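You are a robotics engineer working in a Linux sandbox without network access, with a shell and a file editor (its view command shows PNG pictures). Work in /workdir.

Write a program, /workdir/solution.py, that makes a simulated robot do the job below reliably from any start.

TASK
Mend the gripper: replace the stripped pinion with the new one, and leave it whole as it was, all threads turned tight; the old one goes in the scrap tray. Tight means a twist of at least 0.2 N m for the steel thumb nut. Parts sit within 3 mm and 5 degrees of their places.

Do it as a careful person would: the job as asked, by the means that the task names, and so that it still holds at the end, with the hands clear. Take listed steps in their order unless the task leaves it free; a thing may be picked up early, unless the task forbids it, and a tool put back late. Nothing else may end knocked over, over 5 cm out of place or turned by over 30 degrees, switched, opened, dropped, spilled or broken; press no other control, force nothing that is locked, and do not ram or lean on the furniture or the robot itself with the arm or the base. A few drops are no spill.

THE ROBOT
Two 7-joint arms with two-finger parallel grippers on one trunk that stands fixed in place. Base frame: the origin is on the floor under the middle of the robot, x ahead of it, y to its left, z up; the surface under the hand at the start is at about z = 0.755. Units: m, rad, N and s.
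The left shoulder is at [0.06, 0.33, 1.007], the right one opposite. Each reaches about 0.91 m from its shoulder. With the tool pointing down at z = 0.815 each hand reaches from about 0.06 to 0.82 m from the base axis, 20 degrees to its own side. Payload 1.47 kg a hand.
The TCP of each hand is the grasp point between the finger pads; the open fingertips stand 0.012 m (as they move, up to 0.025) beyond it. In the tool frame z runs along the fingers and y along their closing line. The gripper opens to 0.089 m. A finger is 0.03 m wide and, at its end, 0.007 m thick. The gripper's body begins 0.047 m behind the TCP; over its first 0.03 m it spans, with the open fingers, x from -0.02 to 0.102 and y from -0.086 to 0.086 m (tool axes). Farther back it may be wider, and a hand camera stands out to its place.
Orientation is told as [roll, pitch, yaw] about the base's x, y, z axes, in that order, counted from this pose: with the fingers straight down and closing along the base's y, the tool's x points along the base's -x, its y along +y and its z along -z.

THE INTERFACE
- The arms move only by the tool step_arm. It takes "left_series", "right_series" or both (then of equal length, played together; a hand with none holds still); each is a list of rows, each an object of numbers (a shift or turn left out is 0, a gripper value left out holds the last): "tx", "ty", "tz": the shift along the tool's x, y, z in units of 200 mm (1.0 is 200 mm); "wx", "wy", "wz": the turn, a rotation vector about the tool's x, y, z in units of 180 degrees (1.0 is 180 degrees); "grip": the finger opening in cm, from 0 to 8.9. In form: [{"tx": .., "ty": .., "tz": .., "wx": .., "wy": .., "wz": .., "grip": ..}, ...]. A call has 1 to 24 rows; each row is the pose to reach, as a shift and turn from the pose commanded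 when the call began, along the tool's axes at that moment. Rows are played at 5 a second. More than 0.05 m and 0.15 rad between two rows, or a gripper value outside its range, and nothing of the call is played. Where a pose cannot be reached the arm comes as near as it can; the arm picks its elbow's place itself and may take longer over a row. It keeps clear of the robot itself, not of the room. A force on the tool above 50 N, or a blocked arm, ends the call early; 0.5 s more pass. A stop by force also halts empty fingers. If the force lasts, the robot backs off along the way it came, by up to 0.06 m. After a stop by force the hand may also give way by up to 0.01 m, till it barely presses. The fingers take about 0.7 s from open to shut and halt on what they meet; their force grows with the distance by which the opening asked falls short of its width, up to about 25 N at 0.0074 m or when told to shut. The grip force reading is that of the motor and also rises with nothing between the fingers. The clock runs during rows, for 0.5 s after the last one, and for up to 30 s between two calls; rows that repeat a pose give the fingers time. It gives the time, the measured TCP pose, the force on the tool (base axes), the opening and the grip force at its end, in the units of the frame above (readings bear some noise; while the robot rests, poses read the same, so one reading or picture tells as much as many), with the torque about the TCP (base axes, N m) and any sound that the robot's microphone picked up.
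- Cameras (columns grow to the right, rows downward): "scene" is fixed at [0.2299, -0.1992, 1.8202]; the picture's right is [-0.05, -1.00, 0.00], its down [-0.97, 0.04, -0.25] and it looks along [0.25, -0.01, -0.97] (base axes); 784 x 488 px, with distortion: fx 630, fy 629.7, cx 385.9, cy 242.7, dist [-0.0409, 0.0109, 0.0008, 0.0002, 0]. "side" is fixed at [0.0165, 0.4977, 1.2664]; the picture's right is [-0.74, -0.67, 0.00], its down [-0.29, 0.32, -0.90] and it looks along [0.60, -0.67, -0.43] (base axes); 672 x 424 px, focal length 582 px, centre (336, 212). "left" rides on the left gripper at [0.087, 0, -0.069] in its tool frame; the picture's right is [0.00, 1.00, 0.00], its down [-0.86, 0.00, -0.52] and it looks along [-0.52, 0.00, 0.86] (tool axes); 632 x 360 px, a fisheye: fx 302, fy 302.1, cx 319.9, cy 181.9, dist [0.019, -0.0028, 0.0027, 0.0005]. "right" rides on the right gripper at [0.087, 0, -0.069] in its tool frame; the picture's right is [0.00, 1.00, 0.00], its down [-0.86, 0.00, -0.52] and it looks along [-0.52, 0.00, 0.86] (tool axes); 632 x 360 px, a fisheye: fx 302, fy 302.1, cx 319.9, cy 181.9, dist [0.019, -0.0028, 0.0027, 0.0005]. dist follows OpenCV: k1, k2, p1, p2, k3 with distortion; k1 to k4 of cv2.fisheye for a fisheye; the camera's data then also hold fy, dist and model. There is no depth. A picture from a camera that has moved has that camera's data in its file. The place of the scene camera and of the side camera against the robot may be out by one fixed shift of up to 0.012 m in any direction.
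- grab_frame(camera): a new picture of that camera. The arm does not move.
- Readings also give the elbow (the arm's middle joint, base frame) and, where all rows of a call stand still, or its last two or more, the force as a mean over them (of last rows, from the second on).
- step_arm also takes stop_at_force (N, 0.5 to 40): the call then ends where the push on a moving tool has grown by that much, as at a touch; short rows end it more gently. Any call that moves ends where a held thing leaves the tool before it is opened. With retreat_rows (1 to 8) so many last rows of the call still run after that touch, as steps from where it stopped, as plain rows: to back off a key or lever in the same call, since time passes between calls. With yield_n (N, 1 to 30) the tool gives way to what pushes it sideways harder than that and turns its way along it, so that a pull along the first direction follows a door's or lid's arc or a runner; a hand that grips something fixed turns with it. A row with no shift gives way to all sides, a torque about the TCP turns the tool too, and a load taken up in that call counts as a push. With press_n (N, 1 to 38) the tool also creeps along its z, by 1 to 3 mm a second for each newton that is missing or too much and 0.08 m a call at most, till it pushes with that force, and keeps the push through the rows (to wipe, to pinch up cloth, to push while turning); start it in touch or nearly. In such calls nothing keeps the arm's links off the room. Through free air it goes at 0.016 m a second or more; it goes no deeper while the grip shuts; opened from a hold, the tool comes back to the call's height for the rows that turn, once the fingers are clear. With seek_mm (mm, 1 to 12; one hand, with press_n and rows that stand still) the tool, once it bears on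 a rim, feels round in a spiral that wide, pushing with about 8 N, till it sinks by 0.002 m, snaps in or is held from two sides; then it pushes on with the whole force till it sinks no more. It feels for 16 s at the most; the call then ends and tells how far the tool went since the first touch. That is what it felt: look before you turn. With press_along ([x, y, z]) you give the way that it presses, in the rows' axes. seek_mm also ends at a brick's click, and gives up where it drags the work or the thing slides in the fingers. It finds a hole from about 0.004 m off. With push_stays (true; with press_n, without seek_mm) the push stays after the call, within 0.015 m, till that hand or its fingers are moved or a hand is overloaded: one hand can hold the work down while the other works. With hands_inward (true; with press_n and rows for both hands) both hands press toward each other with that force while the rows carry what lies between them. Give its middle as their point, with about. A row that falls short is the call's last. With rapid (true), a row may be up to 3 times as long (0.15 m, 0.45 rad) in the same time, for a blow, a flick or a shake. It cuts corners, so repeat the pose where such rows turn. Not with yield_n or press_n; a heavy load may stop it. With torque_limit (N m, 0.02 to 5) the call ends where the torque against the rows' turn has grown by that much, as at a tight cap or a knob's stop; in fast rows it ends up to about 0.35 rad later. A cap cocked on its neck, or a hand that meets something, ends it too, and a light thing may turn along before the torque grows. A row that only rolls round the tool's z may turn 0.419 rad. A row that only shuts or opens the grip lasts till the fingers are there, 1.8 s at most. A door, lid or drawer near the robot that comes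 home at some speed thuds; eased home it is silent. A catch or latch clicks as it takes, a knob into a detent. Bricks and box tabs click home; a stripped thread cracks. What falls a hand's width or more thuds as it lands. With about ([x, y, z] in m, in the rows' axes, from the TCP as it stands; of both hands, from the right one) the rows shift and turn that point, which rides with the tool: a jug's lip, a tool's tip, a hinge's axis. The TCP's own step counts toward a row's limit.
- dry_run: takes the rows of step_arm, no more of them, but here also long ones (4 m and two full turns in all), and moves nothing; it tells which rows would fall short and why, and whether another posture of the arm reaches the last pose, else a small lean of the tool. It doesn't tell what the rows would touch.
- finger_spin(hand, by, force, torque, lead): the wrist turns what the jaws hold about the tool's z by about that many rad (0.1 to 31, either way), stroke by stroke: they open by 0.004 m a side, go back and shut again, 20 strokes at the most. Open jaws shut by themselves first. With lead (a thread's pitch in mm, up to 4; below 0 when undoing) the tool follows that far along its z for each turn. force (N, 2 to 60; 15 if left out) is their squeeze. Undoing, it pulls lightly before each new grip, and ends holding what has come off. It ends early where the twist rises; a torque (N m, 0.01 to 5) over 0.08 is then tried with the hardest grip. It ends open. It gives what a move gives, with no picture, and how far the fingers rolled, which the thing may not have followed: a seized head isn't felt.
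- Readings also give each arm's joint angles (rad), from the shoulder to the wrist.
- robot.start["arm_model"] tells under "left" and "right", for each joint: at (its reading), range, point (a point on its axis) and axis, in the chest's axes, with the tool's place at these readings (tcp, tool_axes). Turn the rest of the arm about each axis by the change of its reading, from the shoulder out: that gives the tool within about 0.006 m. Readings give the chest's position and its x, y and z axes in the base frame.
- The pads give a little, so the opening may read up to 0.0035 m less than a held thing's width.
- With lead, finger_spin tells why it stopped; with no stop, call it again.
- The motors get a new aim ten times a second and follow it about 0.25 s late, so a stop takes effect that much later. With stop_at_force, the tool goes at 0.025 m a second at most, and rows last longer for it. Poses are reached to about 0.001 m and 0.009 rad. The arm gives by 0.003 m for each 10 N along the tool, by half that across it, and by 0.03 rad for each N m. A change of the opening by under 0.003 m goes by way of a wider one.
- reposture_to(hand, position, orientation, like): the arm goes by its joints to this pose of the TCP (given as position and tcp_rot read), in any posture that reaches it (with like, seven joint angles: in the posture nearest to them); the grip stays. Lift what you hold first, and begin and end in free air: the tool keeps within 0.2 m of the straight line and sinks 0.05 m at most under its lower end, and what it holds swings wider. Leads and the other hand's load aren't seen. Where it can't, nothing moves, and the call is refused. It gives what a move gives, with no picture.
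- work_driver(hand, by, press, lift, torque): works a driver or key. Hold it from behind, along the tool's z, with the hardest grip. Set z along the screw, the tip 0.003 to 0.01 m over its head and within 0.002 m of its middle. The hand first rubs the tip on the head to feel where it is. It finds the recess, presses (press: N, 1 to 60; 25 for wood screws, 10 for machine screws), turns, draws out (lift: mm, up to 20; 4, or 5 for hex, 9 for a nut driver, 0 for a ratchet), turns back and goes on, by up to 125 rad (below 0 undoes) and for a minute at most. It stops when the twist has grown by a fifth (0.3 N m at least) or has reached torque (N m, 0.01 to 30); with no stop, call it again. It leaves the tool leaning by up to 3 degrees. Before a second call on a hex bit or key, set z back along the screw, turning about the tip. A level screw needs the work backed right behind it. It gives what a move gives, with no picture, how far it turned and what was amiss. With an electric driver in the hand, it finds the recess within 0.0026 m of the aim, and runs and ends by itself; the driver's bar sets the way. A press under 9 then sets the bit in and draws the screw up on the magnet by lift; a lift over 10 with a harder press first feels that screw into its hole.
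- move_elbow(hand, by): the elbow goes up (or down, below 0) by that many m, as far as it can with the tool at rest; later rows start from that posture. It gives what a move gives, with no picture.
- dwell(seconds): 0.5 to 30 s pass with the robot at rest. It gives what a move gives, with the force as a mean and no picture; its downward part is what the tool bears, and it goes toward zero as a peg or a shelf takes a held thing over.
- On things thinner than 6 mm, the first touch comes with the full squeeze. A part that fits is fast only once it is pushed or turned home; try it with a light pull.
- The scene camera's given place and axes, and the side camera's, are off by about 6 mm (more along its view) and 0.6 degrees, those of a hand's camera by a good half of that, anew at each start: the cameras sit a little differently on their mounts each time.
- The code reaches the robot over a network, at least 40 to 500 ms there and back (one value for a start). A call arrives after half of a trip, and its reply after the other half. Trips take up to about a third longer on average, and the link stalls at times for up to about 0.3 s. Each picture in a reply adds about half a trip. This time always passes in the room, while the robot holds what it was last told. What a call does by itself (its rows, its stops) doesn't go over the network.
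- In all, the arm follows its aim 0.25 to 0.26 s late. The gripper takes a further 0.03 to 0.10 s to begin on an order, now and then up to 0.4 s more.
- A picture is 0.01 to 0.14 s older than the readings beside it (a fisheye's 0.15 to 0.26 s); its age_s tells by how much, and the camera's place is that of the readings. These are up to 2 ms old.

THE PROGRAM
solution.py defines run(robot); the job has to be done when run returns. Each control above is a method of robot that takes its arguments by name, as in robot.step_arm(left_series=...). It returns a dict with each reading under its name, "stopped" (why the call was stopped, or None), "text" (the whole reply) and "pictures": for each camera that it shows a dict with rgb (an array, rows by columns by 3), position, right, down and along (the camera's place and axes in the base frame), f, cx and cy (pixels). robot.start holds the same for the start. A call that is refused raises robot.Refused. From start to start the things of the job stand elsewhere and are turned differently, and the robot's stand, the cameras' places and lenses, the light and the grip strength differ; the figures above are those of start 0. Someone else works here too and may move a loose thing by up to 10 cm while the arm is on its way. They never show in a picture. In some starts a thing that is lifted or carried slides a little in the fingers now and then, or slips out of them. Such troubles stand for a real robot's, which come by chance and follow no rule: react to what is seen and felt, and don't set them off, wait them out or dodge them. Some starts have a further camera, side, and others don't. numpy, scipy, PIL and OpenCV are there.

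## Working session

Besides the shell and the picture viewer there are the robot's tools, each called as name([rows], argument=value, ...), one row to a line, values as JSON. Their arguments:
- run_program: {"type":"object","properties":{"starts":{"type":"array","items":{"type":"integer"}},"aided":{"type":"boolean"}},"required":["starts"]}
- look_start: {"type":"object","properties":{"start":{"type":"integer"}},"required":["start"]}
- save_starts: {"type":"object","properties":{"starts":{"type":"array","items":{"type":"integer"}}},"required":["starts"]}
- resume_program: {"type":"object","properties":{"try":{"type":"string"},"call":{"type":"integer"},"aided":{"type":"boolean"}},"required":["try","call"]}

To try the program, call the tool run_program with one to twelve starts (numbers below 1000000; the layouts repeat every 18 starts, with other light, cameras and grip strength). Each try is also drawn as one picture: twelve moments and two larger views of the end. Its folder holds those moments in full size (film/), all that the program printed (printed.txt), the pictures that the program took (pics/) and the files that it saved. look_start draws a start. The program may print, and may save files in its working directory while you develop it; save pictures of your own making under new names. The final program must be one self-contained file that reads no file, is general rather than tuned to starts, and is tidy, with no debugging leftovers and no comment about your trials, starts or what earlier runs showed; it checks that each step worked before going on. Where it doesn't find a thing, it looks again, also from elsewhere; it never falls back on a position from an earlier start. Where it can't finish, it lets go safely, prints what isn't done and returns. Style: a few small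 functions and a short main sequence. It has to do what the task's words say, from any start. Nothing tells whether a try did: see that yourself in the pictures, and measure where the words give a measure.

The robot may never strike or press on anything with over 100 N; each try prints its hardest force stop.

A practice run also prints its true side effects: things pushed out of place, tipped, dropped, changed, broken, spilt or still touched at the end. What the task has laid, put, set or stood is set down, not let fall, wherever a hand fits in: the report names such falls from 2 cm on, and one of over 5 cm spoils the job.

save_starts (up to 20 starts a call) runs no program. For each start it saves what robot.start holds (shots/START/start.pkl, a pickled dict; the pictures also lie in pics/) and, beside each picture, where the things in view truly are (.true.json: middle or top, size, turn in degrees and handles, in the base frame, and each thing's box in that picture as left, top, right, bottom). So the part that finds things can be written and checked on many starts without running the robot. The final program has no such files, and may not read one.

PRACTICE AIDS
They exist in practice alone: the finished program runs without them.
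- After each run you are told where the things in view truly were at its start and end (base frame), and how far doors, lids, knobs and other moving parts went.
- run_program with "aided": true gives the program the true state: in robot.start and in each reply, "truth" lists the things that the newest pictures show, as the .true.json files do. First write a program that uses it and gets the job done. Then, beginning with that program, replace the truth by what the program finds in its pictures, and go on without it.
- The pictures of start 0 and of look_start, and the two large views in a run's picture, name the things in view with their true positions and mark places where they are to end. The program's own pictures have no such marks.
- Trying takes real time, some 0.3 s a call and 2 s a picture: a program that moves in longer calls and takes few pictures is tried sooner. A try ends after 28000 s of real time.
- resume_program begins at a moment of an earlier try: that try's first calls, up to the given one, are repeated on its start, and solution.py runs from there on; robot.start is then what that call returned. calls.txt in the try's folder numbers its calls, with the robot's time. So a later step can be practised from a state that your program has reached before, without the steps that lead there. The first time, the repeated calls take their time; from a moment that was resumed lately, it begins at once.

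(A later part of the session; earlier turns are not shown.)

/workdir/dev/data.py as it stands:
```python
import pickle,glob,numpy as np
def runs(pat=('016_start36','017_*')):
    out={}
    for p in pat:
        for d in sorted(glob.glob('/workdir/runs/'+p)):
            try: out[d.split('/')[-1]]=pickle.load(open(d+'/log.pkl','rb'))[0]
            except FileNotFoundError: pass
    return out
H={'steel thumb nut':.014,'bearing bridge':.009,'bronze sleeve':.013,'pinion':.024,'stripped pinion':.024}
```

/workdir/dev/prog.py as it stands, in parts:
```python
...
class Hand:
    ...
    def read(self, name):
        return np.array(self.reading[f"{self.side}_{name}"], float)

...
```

```bash
cd /workdir && sed -n 820,1200p dev/prog.py
```

```text
    under, beside = (bench.ground(places, margin, but=part) for margin in (-0.002, kind.size[0] / 2))
    close = apart(places, near) < 0.026
    for degrees, level in product((0, 20, 40, 65, 90, 120, 150, 180), np.unique(under[close].round(3))):
        tilt = np.radians(degrees)
        height = level + max(drum.radius * np.sin(tilt) + (kind.size[2] / 2 - end) * np.cos(tilt) for drum in kind.drums for end in drum[:2])
        possible = close & (height > under + 0.004) & (level < beside + 0.002) & ((beside > level + 0.002) | (degrees in kind.rests))
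        if degrees <= max(kind.rests) and possible.any():
            poses.append(find_outline(views, kind, tilt, places + height * UP, possible * (1 - (apart(places, near) / 0.055) ** 2)))
    return best(poses)


def find_stray(bench, part):
    """The pose of a part that has fallen or was tipped: where it should be, or else where something has changed."""
    least, poses = 0.55 * part.kind.clear, []
    pose = find_pose(bench, part, part.place) if part.where == "astray" else None
    if not pose or pose.score < least:
        for change in changes(bench):
            with suppress(Trouble):
                travel(bench, bench.origin, LEFT)
                pose = find_pose(bench, part, change.place)
                if pose.score > least:
                    poses.append(pose._replace(score=pose.score * change.score))
        if not poses:
            raise Trouble(f"the {part.name} is not to be seen")
        pose = best(poses)
    part.where, part.place = "astray", bench.over(pose.centre, 0)
    return pose


# Handling a part

def holds(hand):
    """Whether something is in the closed fingers; where they feel little, they shut to make sure."""
    if hand.read("gripper_force") < 1.5:
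        hand.grip(0)
    return hand.read("gripper_width") > 0.005


def check_held(hand, part):
    if not holds(hand) or abs(hand.read("gripper_width") - part.kind.grip) > 0.0022:
        raise Trouble(f"the {part.name} is not held as it should be")


def reach_for(bench, part, heading):
    """Put the open fingers round a part."""
    hand, goal = bench.hand, part.place + part.kind.hold * UP
    hand.settle(goal + (part.kind.size[2] + 0.003) * UP, heading)
    if hand.feel(goal[2], force=5):
        raise Trouble(f"the fingers met something at the {part.name}")
    hand.settle(goal)


def close_on(hand):
    """Grip firmly to set a part straight, then only as hard as it takes to carry it."""
    hand.grip(0)
    hand.grip(max(hand.read("gripper_width") - 0.0015, 0))


def lift(bench, part, height):
    """Draw a part up by feel."""
    if bench.hand.feel(height, force=9):
        raise Trouble(f"the {part.name} did not come up with the hand")


def carry(bench, part, place, heading, down_to=None):
    """Raise the held part, turn it and take it straight to above a place, low over the things on the way."""
    hand = bench.hand
    if hand.lean:
        rise(bench)
    points = np.vstack([hand_points(part.kind.grip), block(part.offset, -part.turn, (*part.kind.size[:2], 0))])
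    start, turned, end = np.r_[hand.aim, hand.heading], np.r_[hand.aim, heading], np.r_[place, heading]
    way = np.linspace(turned, end, 4 + 3 * int(apart(turned, end) / 0.033))
    way[:, 2] = ndimage.maximum_filter1d(bench.lowest(points, way), 7)
    way[:, 2] = np.minimum(np.maximum.accumulate(way[:, 2]), np.maximum.accumulate(way[::-1, 2])[::-1])
    start[2] = way[0, 2] = max(way[0, 2], bench.lowest(points, np.linspace(start, turned, 12)).max())
    hand.move(np.r_[place[:2], down_to or way[-1, 2]], heading, via=[start, *way[::3]])


def set_down(bench, part, spot, heading=LEFT, lean=0.0):
    """Lower the held part onto a spot by feel and let it go; a lean of the hand tips it over."""
    hand, level = bench.hand, spot[2] + part.offset[2]
    carry(bench, part, spot, heading, down_to=level + 0.015)
    bench.bare &= apart(grid(bench.origin, MAP_CELLS, MAP_STEP), spot) > 0.01
    hand.tilt(lean)
    if not (hand.feel(spot[2] + 0.015, force=3, stride=0.003) and holds(hand)) or hand.position[2] > level + 0.008:
        raise Trouble(f"the {part.name} did not come to stand")
    width = hand.read("gripper_width")
    hand.grip(width + GAP)
    part.where, part.place, part.yaw = "astray", spot, heading
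    if part.kind is BRIDGE and width < 0.015:
        hand.move(bench.over(hand.aim, TIP + 0.022))
        hand.play(hand.line(hand.aim + 0.02 * towards(heading + LEFT), stride=0.004), stop_at_force=5)
    rise(bench)


def tipped(pose, heading, lean):
    """The lean of the hand that stands a part upright, once it is taken with this heading and lean."""
    return lean + np.arctan2(pose.axis @ towards(heading) + 0.01, pose.axis[2])


def plan_grasp(bench, part, pose):
    """The place, heading, lean and opening that put the fingers round a part in any pose, best across its tilt."""
    kind, hand, plans = part.kind, bench.hand, []
    drum = kind.drums[0] if pose.axis[2] > 0.85 else max(kind.drums, key=lambda drum: drum.radius)
    middle = pose.centre + pose.axis * (drum.low + drum.high - kind.size[2]) / 2
    headings = pose.yaw + np.radians(np.arange(-720, 361, 180 if kind is BRIDGE else 15))
    leans, shifts = ([0], [0, 0.04, -0.04]) if kind is BRIDGE else ([-10, 0, 25, 45], [0.002, 0.011, -0.009])
    for heading, lean, shift in product(headings[np.abs(headings - hand.azimuth(middle)) < WRIST_RANGE], np.radians(leans), shifts):
        axes = tool_axes(heading, lean)
        askew = abs(pose.axis @ axes[:, 1])
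        opening = 2 * drum.radius * np.linalg.norm(np.cross(pose.axis, axes[:, 1])) + kind.size[2] * askew + GAP
        place = middle + axes @ [shift, 0, 0.005 - TIP]
        points = place + np.vstack([hand_points(opening), block(TIP * UP, 0, (0.03, opening, 0))]) @ axes.T
        raised, safe = (max(np.max(bench.origin[2] + bench.ground(points, margin, but=part) + 0.001 - points[:, 2]), 0)
                        for margin in (0.001, 0.005))
        if raised < 0.007 and bench.from_tall(points).min() > -0.035 and hand.reaches(place - WRIST * (axes[:, 2] + UP)):
            left_over = abs(tipped(pose, heading, lean) - np.clip(tipped(pose, heading, lean), 0, MOST_LEAN))
            cost = raised + 0.3 * safe + 0.1 * abs(shift) + max(-0.02 - bench.from_tall(points).min(), 0)
            cost += 0.004 * askew + 0.003 * left_over + 0.002 * abs(lean) + 0.0002 * abs(heading - LEFT)
            plans.append((cost, place + raised * UP, heading, lean, opening))
    if not plans:
        raise Trouble(f"the fingers cannot get at the {part.name}")
    return min(plans, key=lambda plan: plan[0])[1:]


def move_stray(bench, part, pose):
    """Take a part as it lies and set it down on a free spot, tipped towards upright."""
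    use(bench, min(bench.hands, key=lambda hand: apart(pose.centre, hand.within_reach(pose.centre)).round(3)))
    hand, (place, heading, lean, opening) = bench.hand, plan_grasp(bench, part, pose)
    travel(bench, place, heading, opening)
    hand.tilt(lean)
    hand.move(bench.over(place, TRAVEL))
    if not hand.feel(place[2] + 0.03, force=5):
        hand.settle(place + 0.03 * UP)
        hand.feel(place[2], force=4, stride=0.003)
    if hand.position[2] > place[2] + 0.012:
        raise Trouble(f"the fingers met something at the {part.name}")
    close_on(hand)
    if not holds(hand):
        part.where = "lost"
        raise Trouble(f"the fingers missed the {part.name}")
    lift(bench, part, hand.position[2] + 0.02)
    part.where, part.offset, part.turn = "hand", (TIP + 0.6 * part.kind.size[0]) * UP, 0.0
    heading, lean = -hand.sign * LEFT, np.clip(tipped(pose, heading, lean), 0, MOST_LEAN)
    set_down(bench, part, bench.free_spot(part, {hand, bench.hands[0]}, heading, lean), heading, lean)


def recover(bench, part):
    """Move and tip a part until it stands upright, free and within reach."""
    for room in (0.03, *repeat(0.002, 4)):
        use(bench, bench.hands[0])
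        pose = find_stray(bench, part)
        if pose.axis[2] > 0.99:
            view = next(views_round(bench, part, part.place))
            if accept(bench, part, look(bench, part, view, part.place, 0.012)) and bench.handy(part, room):
                part.where = "table"
                return
        move_stray(bench, part, pose)
    raise Trouble(f"the {part.name} does not stay upright")


def approach_loose(bench, part):
    """Find a loose part and look at it closely; gives the heading to take it with."""
    if part.where == "table" and find_loose(bench, part) and not bench.handy(part):
        part.where = "astray"
    if part.where != "table":
        recover(bench, part)
    heading = bench.best_heading(part)
    travel(bench, part.place, heading, part.kind.grip + GAP)
    bench.hand.move(part.place + (part.kind.hold + 0.045) * UP)
    if not accept(bench, part, look(bench, part, bench.hand.view(), part.place, 0.01)):
        raise Trouble(f"the {part.name} is no longer there")
    return heading


def take(bench, part):
    """Take a part from its seat, or else from wherever it lies, and see how it sits in the fingers."""
    use(bench, bench.hands[0])
    hand, kind = bench.hand, part.kind
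    if part.where in ("seat", "lost"):
        find_seated(bench, part)
    reach_for(bench, part, bench.yaw if part.where == "seat" else approach_loose(bench, part))
    if part.where == "seat" and kind is NUT:
        unscrew(bench, part)
    close_on(hand)
    check_held(hand, part)
    seen = find_edges(hand.view(), kind.edges[:2], part.place, 0.005, [part.yaw])
    part.offset = hand.axes.T @ ((seen.place if seen.score > 0.5 else part.place) - hand.position)
    part.turn = part.yaw - hand.heading
    if part.where == "seat":
        lift(bench, part, bench.origin[2] + kind.entry + kind.hold - 0.002)
    part.where = "hand"


def lay_aside(bench, part):
    set_down(bench, part, bench.free_spot(part, [bench.hand]))
    part.where = "table"


def scrap(bench, part):
    hand = bench.hand
    for _ in range(3):
        expected = bench.tray.place
        carry(bench, part, hand.within_reach(bench.over(expected, TRAVEL)), LEFT)
        if not find_tray(bench, [hand.view()], expected, 0.14, 0.15) and \
                not find_tray(bench, views_from(bench, OVERVIEWS), bench.origin, 0.4, 0.4):
            raise Trouble("the scrap tray is not to be seen")
        if apart(bench.tray.place, expected) < 0.01:
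            break
    spot = hand.within_reach(bench.tray.place)
    if apart(spot, bench.tray.place) > 0.035:
        raise Trouble("the scrap tray is out of reach")
    set_down(bench, part, spot + TRAY_FLOOR * UP)
    view, part.where = hand.view(), "table"
    if not (find_tray(bench, [view], spot, 0.14, 0.15) and accept(bench, part, look(bench, part, view, part.place, 0.02))
            and bench.in_tray(part.place)):
        raise Trouble(f"the {part.name} is not seen in the tray")


def turn_nut(bench, nut, angle, **options):
    """Turn a nut stroke by stroke, undoing above 0, and end open; gives how far it went until the twist stopped it."""
    hand, turned = bench.hand, 0.0
    low, high = np.radians(18), min(np.radians(198), hand.azimuth(nut.home) + WRIST_RANGE)
    start, end = (low, high) if angle > 0 else (high, low)
    while turned < abs(angle):
        before = hand.heading
        stopped = not hand.roll(end - before, 0, PITCH, **options)
        turned += abs(hand.heading - before)
        check_held(hand, nut)
        hand.roll(start - hand.heading, NUT.grip + 0.008)
        if stopped:
            return turned
    return np.inf


def unscrew(bench, nut):
    free = nut.home + THREAD * UP
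    turn_nut(bench, nut, 2 * np.pi * (min(THREAD, max(free[2] - nut.place[2], 0) + PITCH) / PITCH + 0.3))
    nut.place = free
    bench.hand.settle(free + NUT.hold * UP, bench.yaw)


def screw_tight(bench, nut):
    """Run a nut down, then turn it slowly past the twist that counts as tight."""
    hand = bench.hand
    hand.grip(NUT.grip + 0.008)
    hand.settle(nut.home + (THREAD + NUT.hold) * UP)
    turns = turn_nut(bench, nut, -2 * np.pi * (THREAD / PITCH + 3), torque_limit=0.15) / (2 * np.pi)
    if not THREAD / PITCH - 1.5 < turns < np.inf:
        raise Trouble(f"the {nut.name} does not run down its thread")
    for _ in range(3):
        hand.settle(nut.home + NUT.hold * UP)
        hand.grip(0)
        tight = not hand.roll(-0.9, 0, stride=0.04, torque_limit=0.24)
        check_held(hand, nut)
        if tight:
            hand.roll(-0.4, 0, stride=0.04)
            return
        hand.roll(0.9, NUT.grip + 0.008)
    print(f"The {nut.name} is down, but the fingers slip on it before it is surely tight.")


def press_home(hand, part, level):
    """Lower a part onto its shaft or stud, feeling for the hole and wiggling it where it sticks."""
    kind = part.kind
    hand.feel(level - 0.004, force=6)
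    for _ in range(4):
        short = hand.position[2] - level
        if short < 0.002 or not holds(hand):
            break
        if short > kind.entry - kind.seat - (THREAD if kind is NUT else 0) - 0.006:
            hand.play([np.r_[hand.aim, hand.heading]] * 2, press_n=10, seek_mm=5)
        else:
            sway = np.radians(8 if kind is PINION else 2.5) * np.sin(np.linspace(0, 2 * np.pi, 21)[1:])
            hand.play([np.r_[hand.aim, hand.heading + turn] for turn in sway], press_n=8)
    check_held(hand, part)
    if hand.position[2] > level + 0.002:
        raise Trouble(f"the {part.name} does not go home")


def fit(bench, part):
    hand, kind = bench.hand, part.kind
    heading = bench.yaw - wrap(part.turn, kind.symmetry) if kind.symmetry else bench.yaw
    if heading > hand.azimuth(part.home) + WRIST_RANGE - 0.15:
        heading -= kind.symmetry
    carry(bench, part, part.home, heading)
    check_held(hand, part)
    seen = find_height(hand.view(), kind.edges[:2], hand.position + hand.axes @ part.offset,
                       (0, -0.003, -0.006), [hand.heading + part.turn])
    if seen.score < 0.6:
        raise Trouble(f"the {part.name} sits askew in the fingers")
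    offset = hand.axes.T @ (seen.place - hand.position)
    hand.settle(bench.over(part.home, kind.entry + 0.004) - tool_axes(hand.heading) @ offset)
    hand.grip(0)
    press_home(hand, part, part.home[2] + offset[2] + (THREAD if kind is NUT else 0))
    part.where, part.place = "seat", part.home
    if kind is NUT:
        screw_tight(bench, part)
    hand.grip(kind.grip + GAP - 0.003)
    if not find_seated(bench, part) or part.place[2] > part.home[2]:
        raise Trouble(f"the {part.name} is not seen on its seat")


def let_go(bench, part):
    """Free the hand after a trouble: set down what it still carries, or note that this was lost."""
    hand = bench.hand
    hand.adopt(bench.robot.dwell(seconds=1))
    if part.where == "hand" and holds(hand):
        return set_down(bench, part, bench.free_spot(part, [hand]))
    if part.where in ("hand", "seat"):
        part.where = "lost"
    hand.grip(max(part.kind.grip + GAP, hand.read("gripper_width") + 0.006 * (hand.read("gripper_force") > 1.5)))
    rise(bench)


def transfer(bench, part, put):
    """Take a part and put it somewhere, starting afresh after a trouble, and with a closer look after the second."""
    for attempt in range(8):
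        try:
            if attempt:
                let_go(bench, part)
            if attempt > 1 and part.where == "table":
                part.where = "astray"
            take(bench, part)
            return put(bench, part)
        except (Trouble, bench.robot.Refused) as trouble:
            print(f"Starting afresh, as {trouble}.")
    let_go(bench, part)
    raise Trouble(f"the {part.name} could not be moved")


def run(robot):
    bench, steps = Bench(robot), None
    try:
        survey(bench)
        left, right, bridge, sleeve, old, new = bench.parts
        steps = [(part, lay_aside) for part in (left, right, bridge, sleeve)] + [(old, scrap)]
        steps += [(part, fit) for part in (new, sleeve, bridge, right, left)]
        while steps:
            transfer(bench, *steps[0])
            if steps.pop(0) == (bridge, lay_aside):
                use(bench, bench.hands[0])
                bench.earlier.append(edge_maps(bench, views_from(bench, ALL_VIEWS, WIDE)))
        travel(bench, bench.at(-0.1, 0), LEFT, height=OVERVIEW)
        print("All steps are done.")
    except (Trouble, robot.Refused) as trouble:
        undone = "everything" if steps is None else ", ".join(f"{put.__name__} the {part.name}" for part, put in steps)
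        print(f"Stopped, as {trouble}. Not done: {undone or 'drawing the hand back'}.")
```

```bash
cd /workdir && cat dev/spy.py && cat dev/drop3.py && cat dev/seg.sh && cat dev/show.py && cat dev/events.py && ls && ls tries 2>/dev/null | tail -15; df -h /workdir | tail -1
```

```text
# ---- dev only ----
import pickle, time, traceback
LOG, CALLS, AIMS, DEPTH, SNAPS = [], [], [], [0], []
STATE = {'t': 0}
def note(*a):
    with open('notes.txt', 'a') as f: print(f"[{len(CALLS):4d} {STATE['t']:6.1f}]" + '  ' * DEPTH[0], *a, file=f)

class Spy:
    def __init__(s, robot):
        s.r = robot; s.start = robot.start; s.Refused = robot.Refused; s.last = robot.start
    def __getattr__(s, name):
        def call(**kw):
            try:
                r = getattr(s.r, name)(**kw)
            except s.Refused as e:
                note('REFUSED', name, str(e)[:200]); raise
            if name != 'grab_frame': s.last = r; STATE['t'] = r['t']
            side = 'left' if 'left_series' in kw or kw.get('hand') == 'left' or kw.get('camera') == 'left' else 'right'
            if name == 'dwell' and STATE.get('bench') and STATE['bench'].hand: side = STATE['bench'].hand.side
            p = np.array(s.last[side + '_position']); line = []
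            if r.get('stopped'): note('STOP', np.round(p, 4).tolist(), r['stopped'][:110])
            if 'heard:' in r.get('text', ''): note('HEARD', r['text'].split('heard:')[1].split('\n')[0])
            for o in r.get('truth', []):
                if 'centre' not in o or o['name'] in ('gripper leaflet', 'milk jug'): continue
                line.append((o['name'], *np.round(o['centre'], 4).tolist(), o.get('yaw'), o.get('tilt')))
            if line: STATE['truth'] = line
            if name == 'grab_frame':
                LOG.append(dict(r['pictures'][kw['camera']], tag=STATE.get('tag'), part=STATE.get('part'), p=p, rot=s.last[side + '_tcp_rot'], truth=r.get('truth'), side=kw['camera'], call=len(CALLS)))
                note('PIC', len(LOG) - 1)
            CALLS.append((name, side, {k: v for k, v in kw.items() if not k.endswith('series')}, s.last['t'], p, s.last[side + '_tcp_rot'], s.last[side + '_gripper_width'], s.last[side + '_contact_force'], r.get('stopped'), line, s.last[side + '_elbow']))
            AIMS.append(({k: v for k, v in kw.items() if k.endswith('series')}, r.get('text'), s.last[side + '_joint angles']))
            return r
        return call

def brief(v):
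    if isinstance(v, Sighting): return f'<{np.round(v.place, 4).tolist()} yaw {np.degrees(v.yaw):.1f} s {v.score:.2f}>'
    if isinstance(v, Pose): return f'<{np.round(v.centre, 4).tolist()} tilt {np.degrees(np.arccos(np.clip(v.axis[2], -1, 1))):.0f} yaw {np.degrees(v.yaw):.0f} s {v.score:.2f}>'
    if isinstance(v, (list, tuple)): return ' '.join(map(brief, v[:4]))
    if isinstance(v, Part): return f'{v.name}({v.where} {np.round(v.place, 4).tolist()} {np.degrees(v.yaw):.0f})'
    if isinstance(v, np.ndarray) and v.size <= 6: return str(np.round(v, 4).tolist())
    if isinstance(v, (float, np.floating)): return f'{v:.4f}'
    if isinstance(v, (bool, np.bool_, int, str)) or v is None: return str(v)
    if isinstance(v, Hand): return v.side
    return getattr(v, '__name__', '')

TRUE = {'left nut': 'steel thumb nut', 'right nut': 'steel thumb nut', 'bridge': 'bearing bridge', 'sleeve': 'bronze sleeve', 'new pinion': 'pinion', 'stripped pinion': 'stripped pinion'}
def truth_of(part):
    c = [l for l in STATE.get('truth', []) if l[0] == TRUE[part.name]]
    if not c: return ''
    l = min(c, key=lambda l: np.linalg.norm(np.array(l[1:3]) - part.place[:2]))
    return f'TRUE off {np.round(1000 * (np.array(l[1:4]) - part.kind.size[2] / 2 * UP - part.place), 1).tolist()} yaw {l[4]} tilt {l[5]}'

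def trace(owner, name, enter=True, only_top=False):
    f = owner[name] if isinstance(owner, dict) else getattr(owner, name)
    def g(*a, **k):
        if only_top and STATE.get('quiet'): return f(*a, **k)
        for x in a:
            if isinstance(x, Bench): STATE['bench'] = x
            if isinstance(x, Part): STATE['part'] = x.name
        args = ' '.join(filter(None, map(brief, a)))
        if enter: note('>', name, args); DEPTH[0] += 1; old = STATE.get('tag'); STATE['tag'] = name
        if only_top: STATE['quiet'] = True
        t0 = time.process_time()
        try:
            r = f(*a, **k)
        except Trouble as e:
            note('TROUBLE', name, e); raise
        finally:
            if name in ('changes', 'edge_maps'): SNAPS.append((name, len(LOG), [(p.name, p.where, p.place.copy(), p.yaw) for p in a[0].parts], tuple(a[0].tray), STATE.get('part'), STATE.get('truth')))
            if only_top: STATE['quiet'] = False
            if enter: DEPTH[0] -= 1; STATE['tag'] = old
        more = ''
        if name in ('accept', 'find_seated', 'set_down'): more = brief(a[1]) + ' ' + truth_of(a[1])
        if name == 'find_pose': more = 'TRUE ' + ' '.join(f'{np.round(1000 * (np.array(l[1:4]) - r.centre)).astype(int).tolist()} tilt {l[5]}' for l in STATE['truth'] if l[0] == TRUE[a[1].name])
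        if name == 'calibrate': more = f'mount {np.round(1000 * a[0].hand.mount, 1).tolist()} origin {brief(a[0].origin)} yaw {np.degrees(a[0].yaw):.2f}'
        if name in ('take', 'fit'): more = f'offset {brief(a[1].offset)} turn {np.degrees(a[1].turn):.1f}'
        if name in ('close_on', 'carry', 'lift'): h = STATE['bench'].hand; more = f"w {h.read('gripper_width')} F {h.read('gripper_force')} at {brief(h.position)}"
        if name == 'settle': more = f'err {np.round(1000 * (a[0].position - a[1]), 1).tolist()}'
        if name == 'press_home': more = f'short {1000 * (a[0].position[2] - a[2]):.1f}'
        if r is not None or more: note('<' if enter else '=', name, brief(r), more, f'cpu {time.process_time() - t0:.1f}' if time.process_time() - t0 > 1 else '')
        return r
    g.__name__ = name
    if isinstance(owner, dict): owner[name] = g
    else: setattr(owner, name, g)

for n in 'recover find_stray move_stray changes find_pose survey find_gripper measure_table search find_loose find_seated reach_for lift carry hand_over approach_loose take set_down lay_aside scrap turn_nut unscrew screw_tight press_home fit let_go transfer use'.split():
    if n in globals(): trace(globals(), n)
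for n in 'find_tray accept close_on plan_grasp'.split(): trace(globals(), n, False)
trace(globals(), 'calibrate', False, True)
for n in 'bridge_pose look find_height find_edges find_patch'.split(): trace(globals(), n, False, True)
trace(globals(), 'edge_maps')
for n in 'best_heading free_spot'.split(): trace(Bench, n, False)
trace(Hand, 'settle', False)

real_run = run
def run(robot):
    try:
        real_run(Spy(robot))
    except BaseException:
        note(traceback.format_exc()); raise
    finally:
        pickle.dump((LOG, CALLS), open('log.pkl', 'wb'))
        b = STATE.get('bench')
        pickle.dump((AIMS, b and dict(snaps=SNAPS, origin=b.origin, yaw=b.yaw, bare=b.bare, headroom=b.headroom, tray=b.tray and tuple(b.tray), mounts={h.side: h.mount for h in b.hands})), open('more.pkl', 'wb'))

# ---- dev only: release parts on purpose to try the recovery ----
RNG = np.random.default_rng(int(time.time() * 1000) % 2 ** 31)
def true_of(bench, part):
    c = [l for l in STATE['truth'] if l[0] == TRUE[part.name]]
    if part.kind is NUT:
        other = next(p for p in bench.parts if p.kind is NUT and p is not part)
        c = [l for l in c if np.linalg.norm(np.array(l[1:3]) - other.place[:2]) > 0.008]
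    return c[0] if c else None

def release(bench, part):
    hand = bench.hand
    if part.place[2] > bench.origin[2] + 0.03: place = bench.free_spot(part, [hand])
    else: place = part.home
    def move(place, heading=None, grip=None, via=()):
        poses = hand.line(place, heading, stride=0.025, via=via)
        k = int(RNG.choice([k for k, p in enumerate(poses[:21]) if p[2] - part.kind.hold > bench.origin[2] + 0.03]))
        def step(rows, **o):
            rows[k]['grip'] = 100 * (part.kind.grip + 0.003)
            return Hand.step(hand, rows[:k + 1 + int(RNG.random() < 0.7)], **o)
        hand.step = step
        hand.play(poses[:22]); del hand.step
        hand.adopt(bench.robot.dwell(seconds=2))
        raise Trouble('dropped')
    hand.move = move
    try: carry(bench, part, place, LEFT)
    except Trouble: pass
    del hand.move
    let_go(bench, part); hand.view()
    l = true_of(bench, part)
    note('RESULT', part.name, l and np.round(np.array(l[1:4]) - bench.origin, 3).tolist(), l and l[4:])
    return l

def experiment(robot):
    bench = Bench(robot)
    survey(bench)
    left, right, bridge, sleeve, old, new = bench.parts
    for part, count in ((left, 2), (right, 2), (bridge, 2), (sleeve, 2), (old, 1), (new, 2)):
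        t0, l = len(CALLS), None
        for k in range(count + 1):
            for attempt in range(1 if not l or l[3] < 0.7 else 3):
                try:
                    if attempt: let_go(bench, part)
                    if attempt > 1 and part.where == 'table': part.where = 'astray'
                    take(bench, part); break
                except (Trouble, robot.Refused) as e: note('AGAIN', part.name, e)
            else:
                note('OUTCOME FAILED', part.name, len(CALLS) - t0)
                try: let_go(bench, part)
                except (Trouble, robot.Refused): pass
                t = true_of(bench, part); note('LEFT AT', t and np.round(np.array(t[1:4]) - bench.origin, 3).tolist(), t and t[4:])
                part.where = 'gone'
                if t: part.place = np.array(t[1:4])
                use(bench, bench.hands[0]); bench.earlier.append(edge_maps(bench, views_from(bench, ALL_VIEWS, WIDE)))
                if part.kind is not NUT and t and t[3] > bench.origin[2] + 0.05: return
                break
            t = true_of(bench, part)
            if k: note('OUTCOME OK', part.name, 'attempts', attempt + 1, 'calls', len(CALLS) - t0, 'tilt', t and t[5])
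            try:
                if k < count: l = release(bench, part); t0 = len(CALLS)
                else: (scrap if part is old else lay_aside)(bench, part)
            except (Trouble, robot.Refused) as e:
                note('SKIP', e); let_go(bench, part)
        if part is bridge: use(bench, bench.hands[0]); bench.earlier.append(edge_maps(bench, views_from(bench, ALL_VIEWS, WIDE)))
real_run = experiment
#!/bin/bash
# seg.sh RUN from to [pattern to drop]
awk -v a=$2 -v b=$3 '{s=$0; sub(/^\[ */,"",s); n=s+0; if(n>=a&&n<=b) print}' runs/$1/notes.txt | sed -E 's/^\[ *([0-9]+) +[0-9.]+\] */\1 /' | grep -vE "^[0-9]+ (PIC|> (use|edge_maps|lift|carry|changes|find_pose|find_stray)|< (edge_maps|carry|lift)|= (settle|best_heading|find_patch|close_on|bridge_pose)|TROUBLE (take|approach_loose|recover)|STOP .*a touch)" | grep -vE "${4:-^$}" | cut -c1-${W:-170}
import sys; sys.path.insert(0,'/workdir/dev')
from data import *; from mont import mont
import cv2
run=sys.argv[1]; tags=sys.argv[2].split(','); cols=int(sys.argv[3]); sc=float(sys.argv[4])
ims=[]
for r,L in runs((run,)).items():
    for i,l in enumerate(L):
        if l['tag'] in tags or l['tag']+':'+str(l.get('part')) in tags or str(i) in tags:
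            im=l['rgb'].copy(); cv2.putText(im,f"{r[-7:]} {i} {l['tag']} {l.get('part','')}",(4,16),0,0.55,(255,255,0),2); ims.append(im)
print(len(ims)); mont(ims,cols,'view/a.png',sc)
import pickle,sys,glob,numpy as np
from scipy.spatial.transform import Rotation as R
HOLD={'steel thumb nut':.021,'bearing bridge':.0223,'bronze sleeve':.0207,'pinion':.026,'stripped pinion':.026}
def events(d):
    LOG,C=pickle.load(open(d+'/log.pkl','rb'))
    print('==',d)
    last={}; held=None
    for k,(n,side,kw,t,p,rot,w,F,stop,line,elb) in enumerate(C):
        cur={}
        for l in line:
            if l[0] in HOLD or l[0]=='scrap tray':
                cur.setdefault(l[0],[]).append(l)
        for name,ls in cur.items():
            for l in ls:
                c=np.array(l[1:4]); prev=last.get(name,[])
                if not prev: continue
                q=min(prev,key=lambda x:np.linalg.norm(np.array(x[0][1:4])-c)); pc=np.array(q[0][1:4]); pp=q[1]
                near=np.linalg.norm(c-p+[0,0,HOLD.get(name,0)])<0.02; pnear=np.linalg.norm(pc-pp+[0,0,HOLD.get(name,0)])<0.02
                if near and pnear and w>0.01:
                    a=R.from_euler('xyz',rot).inv().apply(c-p); b=R.from_euler('xyz',q[2]).inv().apply(pc-pp)
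                    if abs(w-q[3])<0.001 and np.linalg.norm(p-pp)>0.004 and np.linalg.norm(c-pc)>0.003 and (np.linalg.norm(a-b)>0.0025 or abs((l[5] or 0)-(q[0][5] or 0))>2):
                        print(f'  {k} t{t} SLIDE {name} {np.round(1000*(a-b),1)} tilt {q[0][5]}->{l[5]} {kw}')
                elif np.linalg.norm(c-pc)>0.006 and len(prev)>=len(ls) and not near:
                    print(f'  {k} t{t} {"DROP" if pnear else "MOVED"} {name} {pc}->{c} yaw {q[0][4]}->{l[4]} tilt {l[5]} hand {np.round(pp,3)}->{np.round(p,3)} w {w} {(stop or "")[:50]}')
        for name,ls in cur.items():
            old=[x for x in last.get(name,[])]
            new=[(l,p,rot,w) for l in ls]
            if name=='steel thumb nut' and len(new)==1 and len(old)==2:
                new.append(max(old,key=lambda x:np.linalg.norm(np.array(x[0][1:4])-np.array(new[0][0][1:4]))))
            last[name]=new
for d in sorted(glob.glob(f'/workdir/runs/{sys.argv[1]}*')):
    try: events(d)
    except FileNotFoundError: pass
__pycache__
dev
pics
runs
shots
solution.py
start0
view
/dev/vda        252G   10G   72G  13% /
```

```bash
cd /workdir; cat dev/ev17.py; cat dev/ev18.py
```

```text
"""offline: change maps of a drop3 run"""
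import sys,pickle,glob,re,numpy as np,cv2
sys.path.insert(0,'/workdir/dev')
import prog as P
from prog import *
TRUE = {'left nut': 'steel thumb nut', 'right nut': 'steel thumb nut', 'bridge': 'bearing bridge', 'sleeve': 'bronze sleeve', 'new pinion': 'pinion', 'stripped pinion': 'stripped pinion'}
KIND={'left nut':NUT,'right nut':NUT,'bridge':BRIDGE,'sleeve':SLEEVE,'new pinion':PINION,'stripped pinion':PINION}
class FH:
    def __init__(s,side,mount): s.side=side; s.mount=mount; s.shoulder=np.array([.06,.33 if side=='left' else -.33,1.007])
    azimuth=Hand.azimuth; within_reach=Hand.within_reach; reaches=Hand.reaches
def load(d):
    LOG,C=pickle.load(open(d+'/log.pkl','rb')); A,B=pickle.load(open(d+'/more.pkl','rb'))
    b=Bench.__new__(Bench); b.origin,b.yaw,b.bare,b.headroom=B['origin'],B['yaw'],B['bare'],B['headroom']; b.earlier=[]
    side=C[40][1]; b.hand=FH(side,B['mounts'][side]); o='left' if side=='right' else 'right'; b.hands=[b.hand,FH(o,B['mounts'][o])]
    return LOG,C,B,b
def setstate(b,snap):
    name,n,parts,tray,part,truth=snap
    b.tray=Sighting(*tray); b.parts=[Part(nm,KIND[nm],b.at(0,{'left nut':STUD,'right nut':-STUD}.get(nm,0),KIND[nm].seat),pl,yaw,wh) for nm,wh,pl,yaw in parts]
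def cases(d):
    LOG,C,B,b=load(d); S=B['snaps']; last=None
    for i,snap in enumerate(S):
        if snap[0]!='edge_maps': continue
        setstate(b,snap); n=snap[1]
        ischange=i+1<len(S) and S[i+1][0]=='changes' and S[i+1][1]==n
        pics=LOG[n-8:n] if i else [l for l in LOG[:n] if l['tag']=='survey'][:8]
        views=[View(p,b.hand.mount) for p in pics]
        if not ischange: b.earlier.append(edge_maps(b,views)); continue
        true=[np.array(l[1:4]) for l in snap[5] if l[0]==TRUE[snap[4]]]
        others=[p for p in b.parts if p.name!=snap[4] and p.kind is KIND[snap[4]] and TRUE[p.name]==TRUE[snap[4]]]
        true=[t for t in true if all(apart(t,p.place)>.008 for p in others)]
        key=(snap[4],tuple(np.round(true[0],2)) if true else None)
        if key==last: continue
        last=key
        yield b,views,snap[4],true[0] if true else None,pics[0]['call']
if __name__=='__main__':
    for d in sorted(glob.glob(f'/workdir/runs/{sys.argv[1]}*')):
        for b,views,name,true,call in cases(d):
            P.views_from=lambda *a: views
            ch=changes(b)
            print(d[-8:],call,name,None if true is None else np.round(true-b.origin,3).tolist(),[(np.round(c.place-b.origin,2)[:2].tolist(),round(float(c.score),2),'*' if true is not None and apart(c.place,true)<(.07 if name=='bridge' else .022) else '') for c in ch])
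"""offline: where a grasp is found"""
import sys; sys.path.insert(0,'/workdir/dev')
from ev17 import *
import time
LOG,C,B,b=load('/workdir/runs/031_start0'); setstate(b,B['snaps'][0])
for p in b.parts: p.where='gone' if p.name in ('new pinion','left nut') else p.where
part=b.parts[0]
t0=time.time()
for u in np.arange(.13,-.145,-.02):
    row=''
    for v in np.arange(.0,.32,.015):
        pl=b.at(u,v); g=b.ground(pl,-.002)
        if b.ground(pl,.0125)>g+.001 and g<.02: row+='   #'; continue
        part.place=pl+g*UP
        if g==0 and b.handy(part): row+='   .'; continue
        try:
            place,h,l,o=plan_grasp(b,part,Pose(pl+(g+.007)*UP,UP,0,1)); row+=f'{np.degrees(l):4.0f}'
        except Trouble: row+='   X'
    print(f'{u:6.2f}',row)
print(time.time()-t0)
```

```bash
cd /workdir && sed -i "s/^STATE = {'t': 0}/STATE = {'t': 0, 'truth': []}/" dev/spy.py && cat dev/prog.py dev/spy.py > solution.py && python -c "import ast;ast.parse(open('solution.py').read())"
```

```text
(no output)
```

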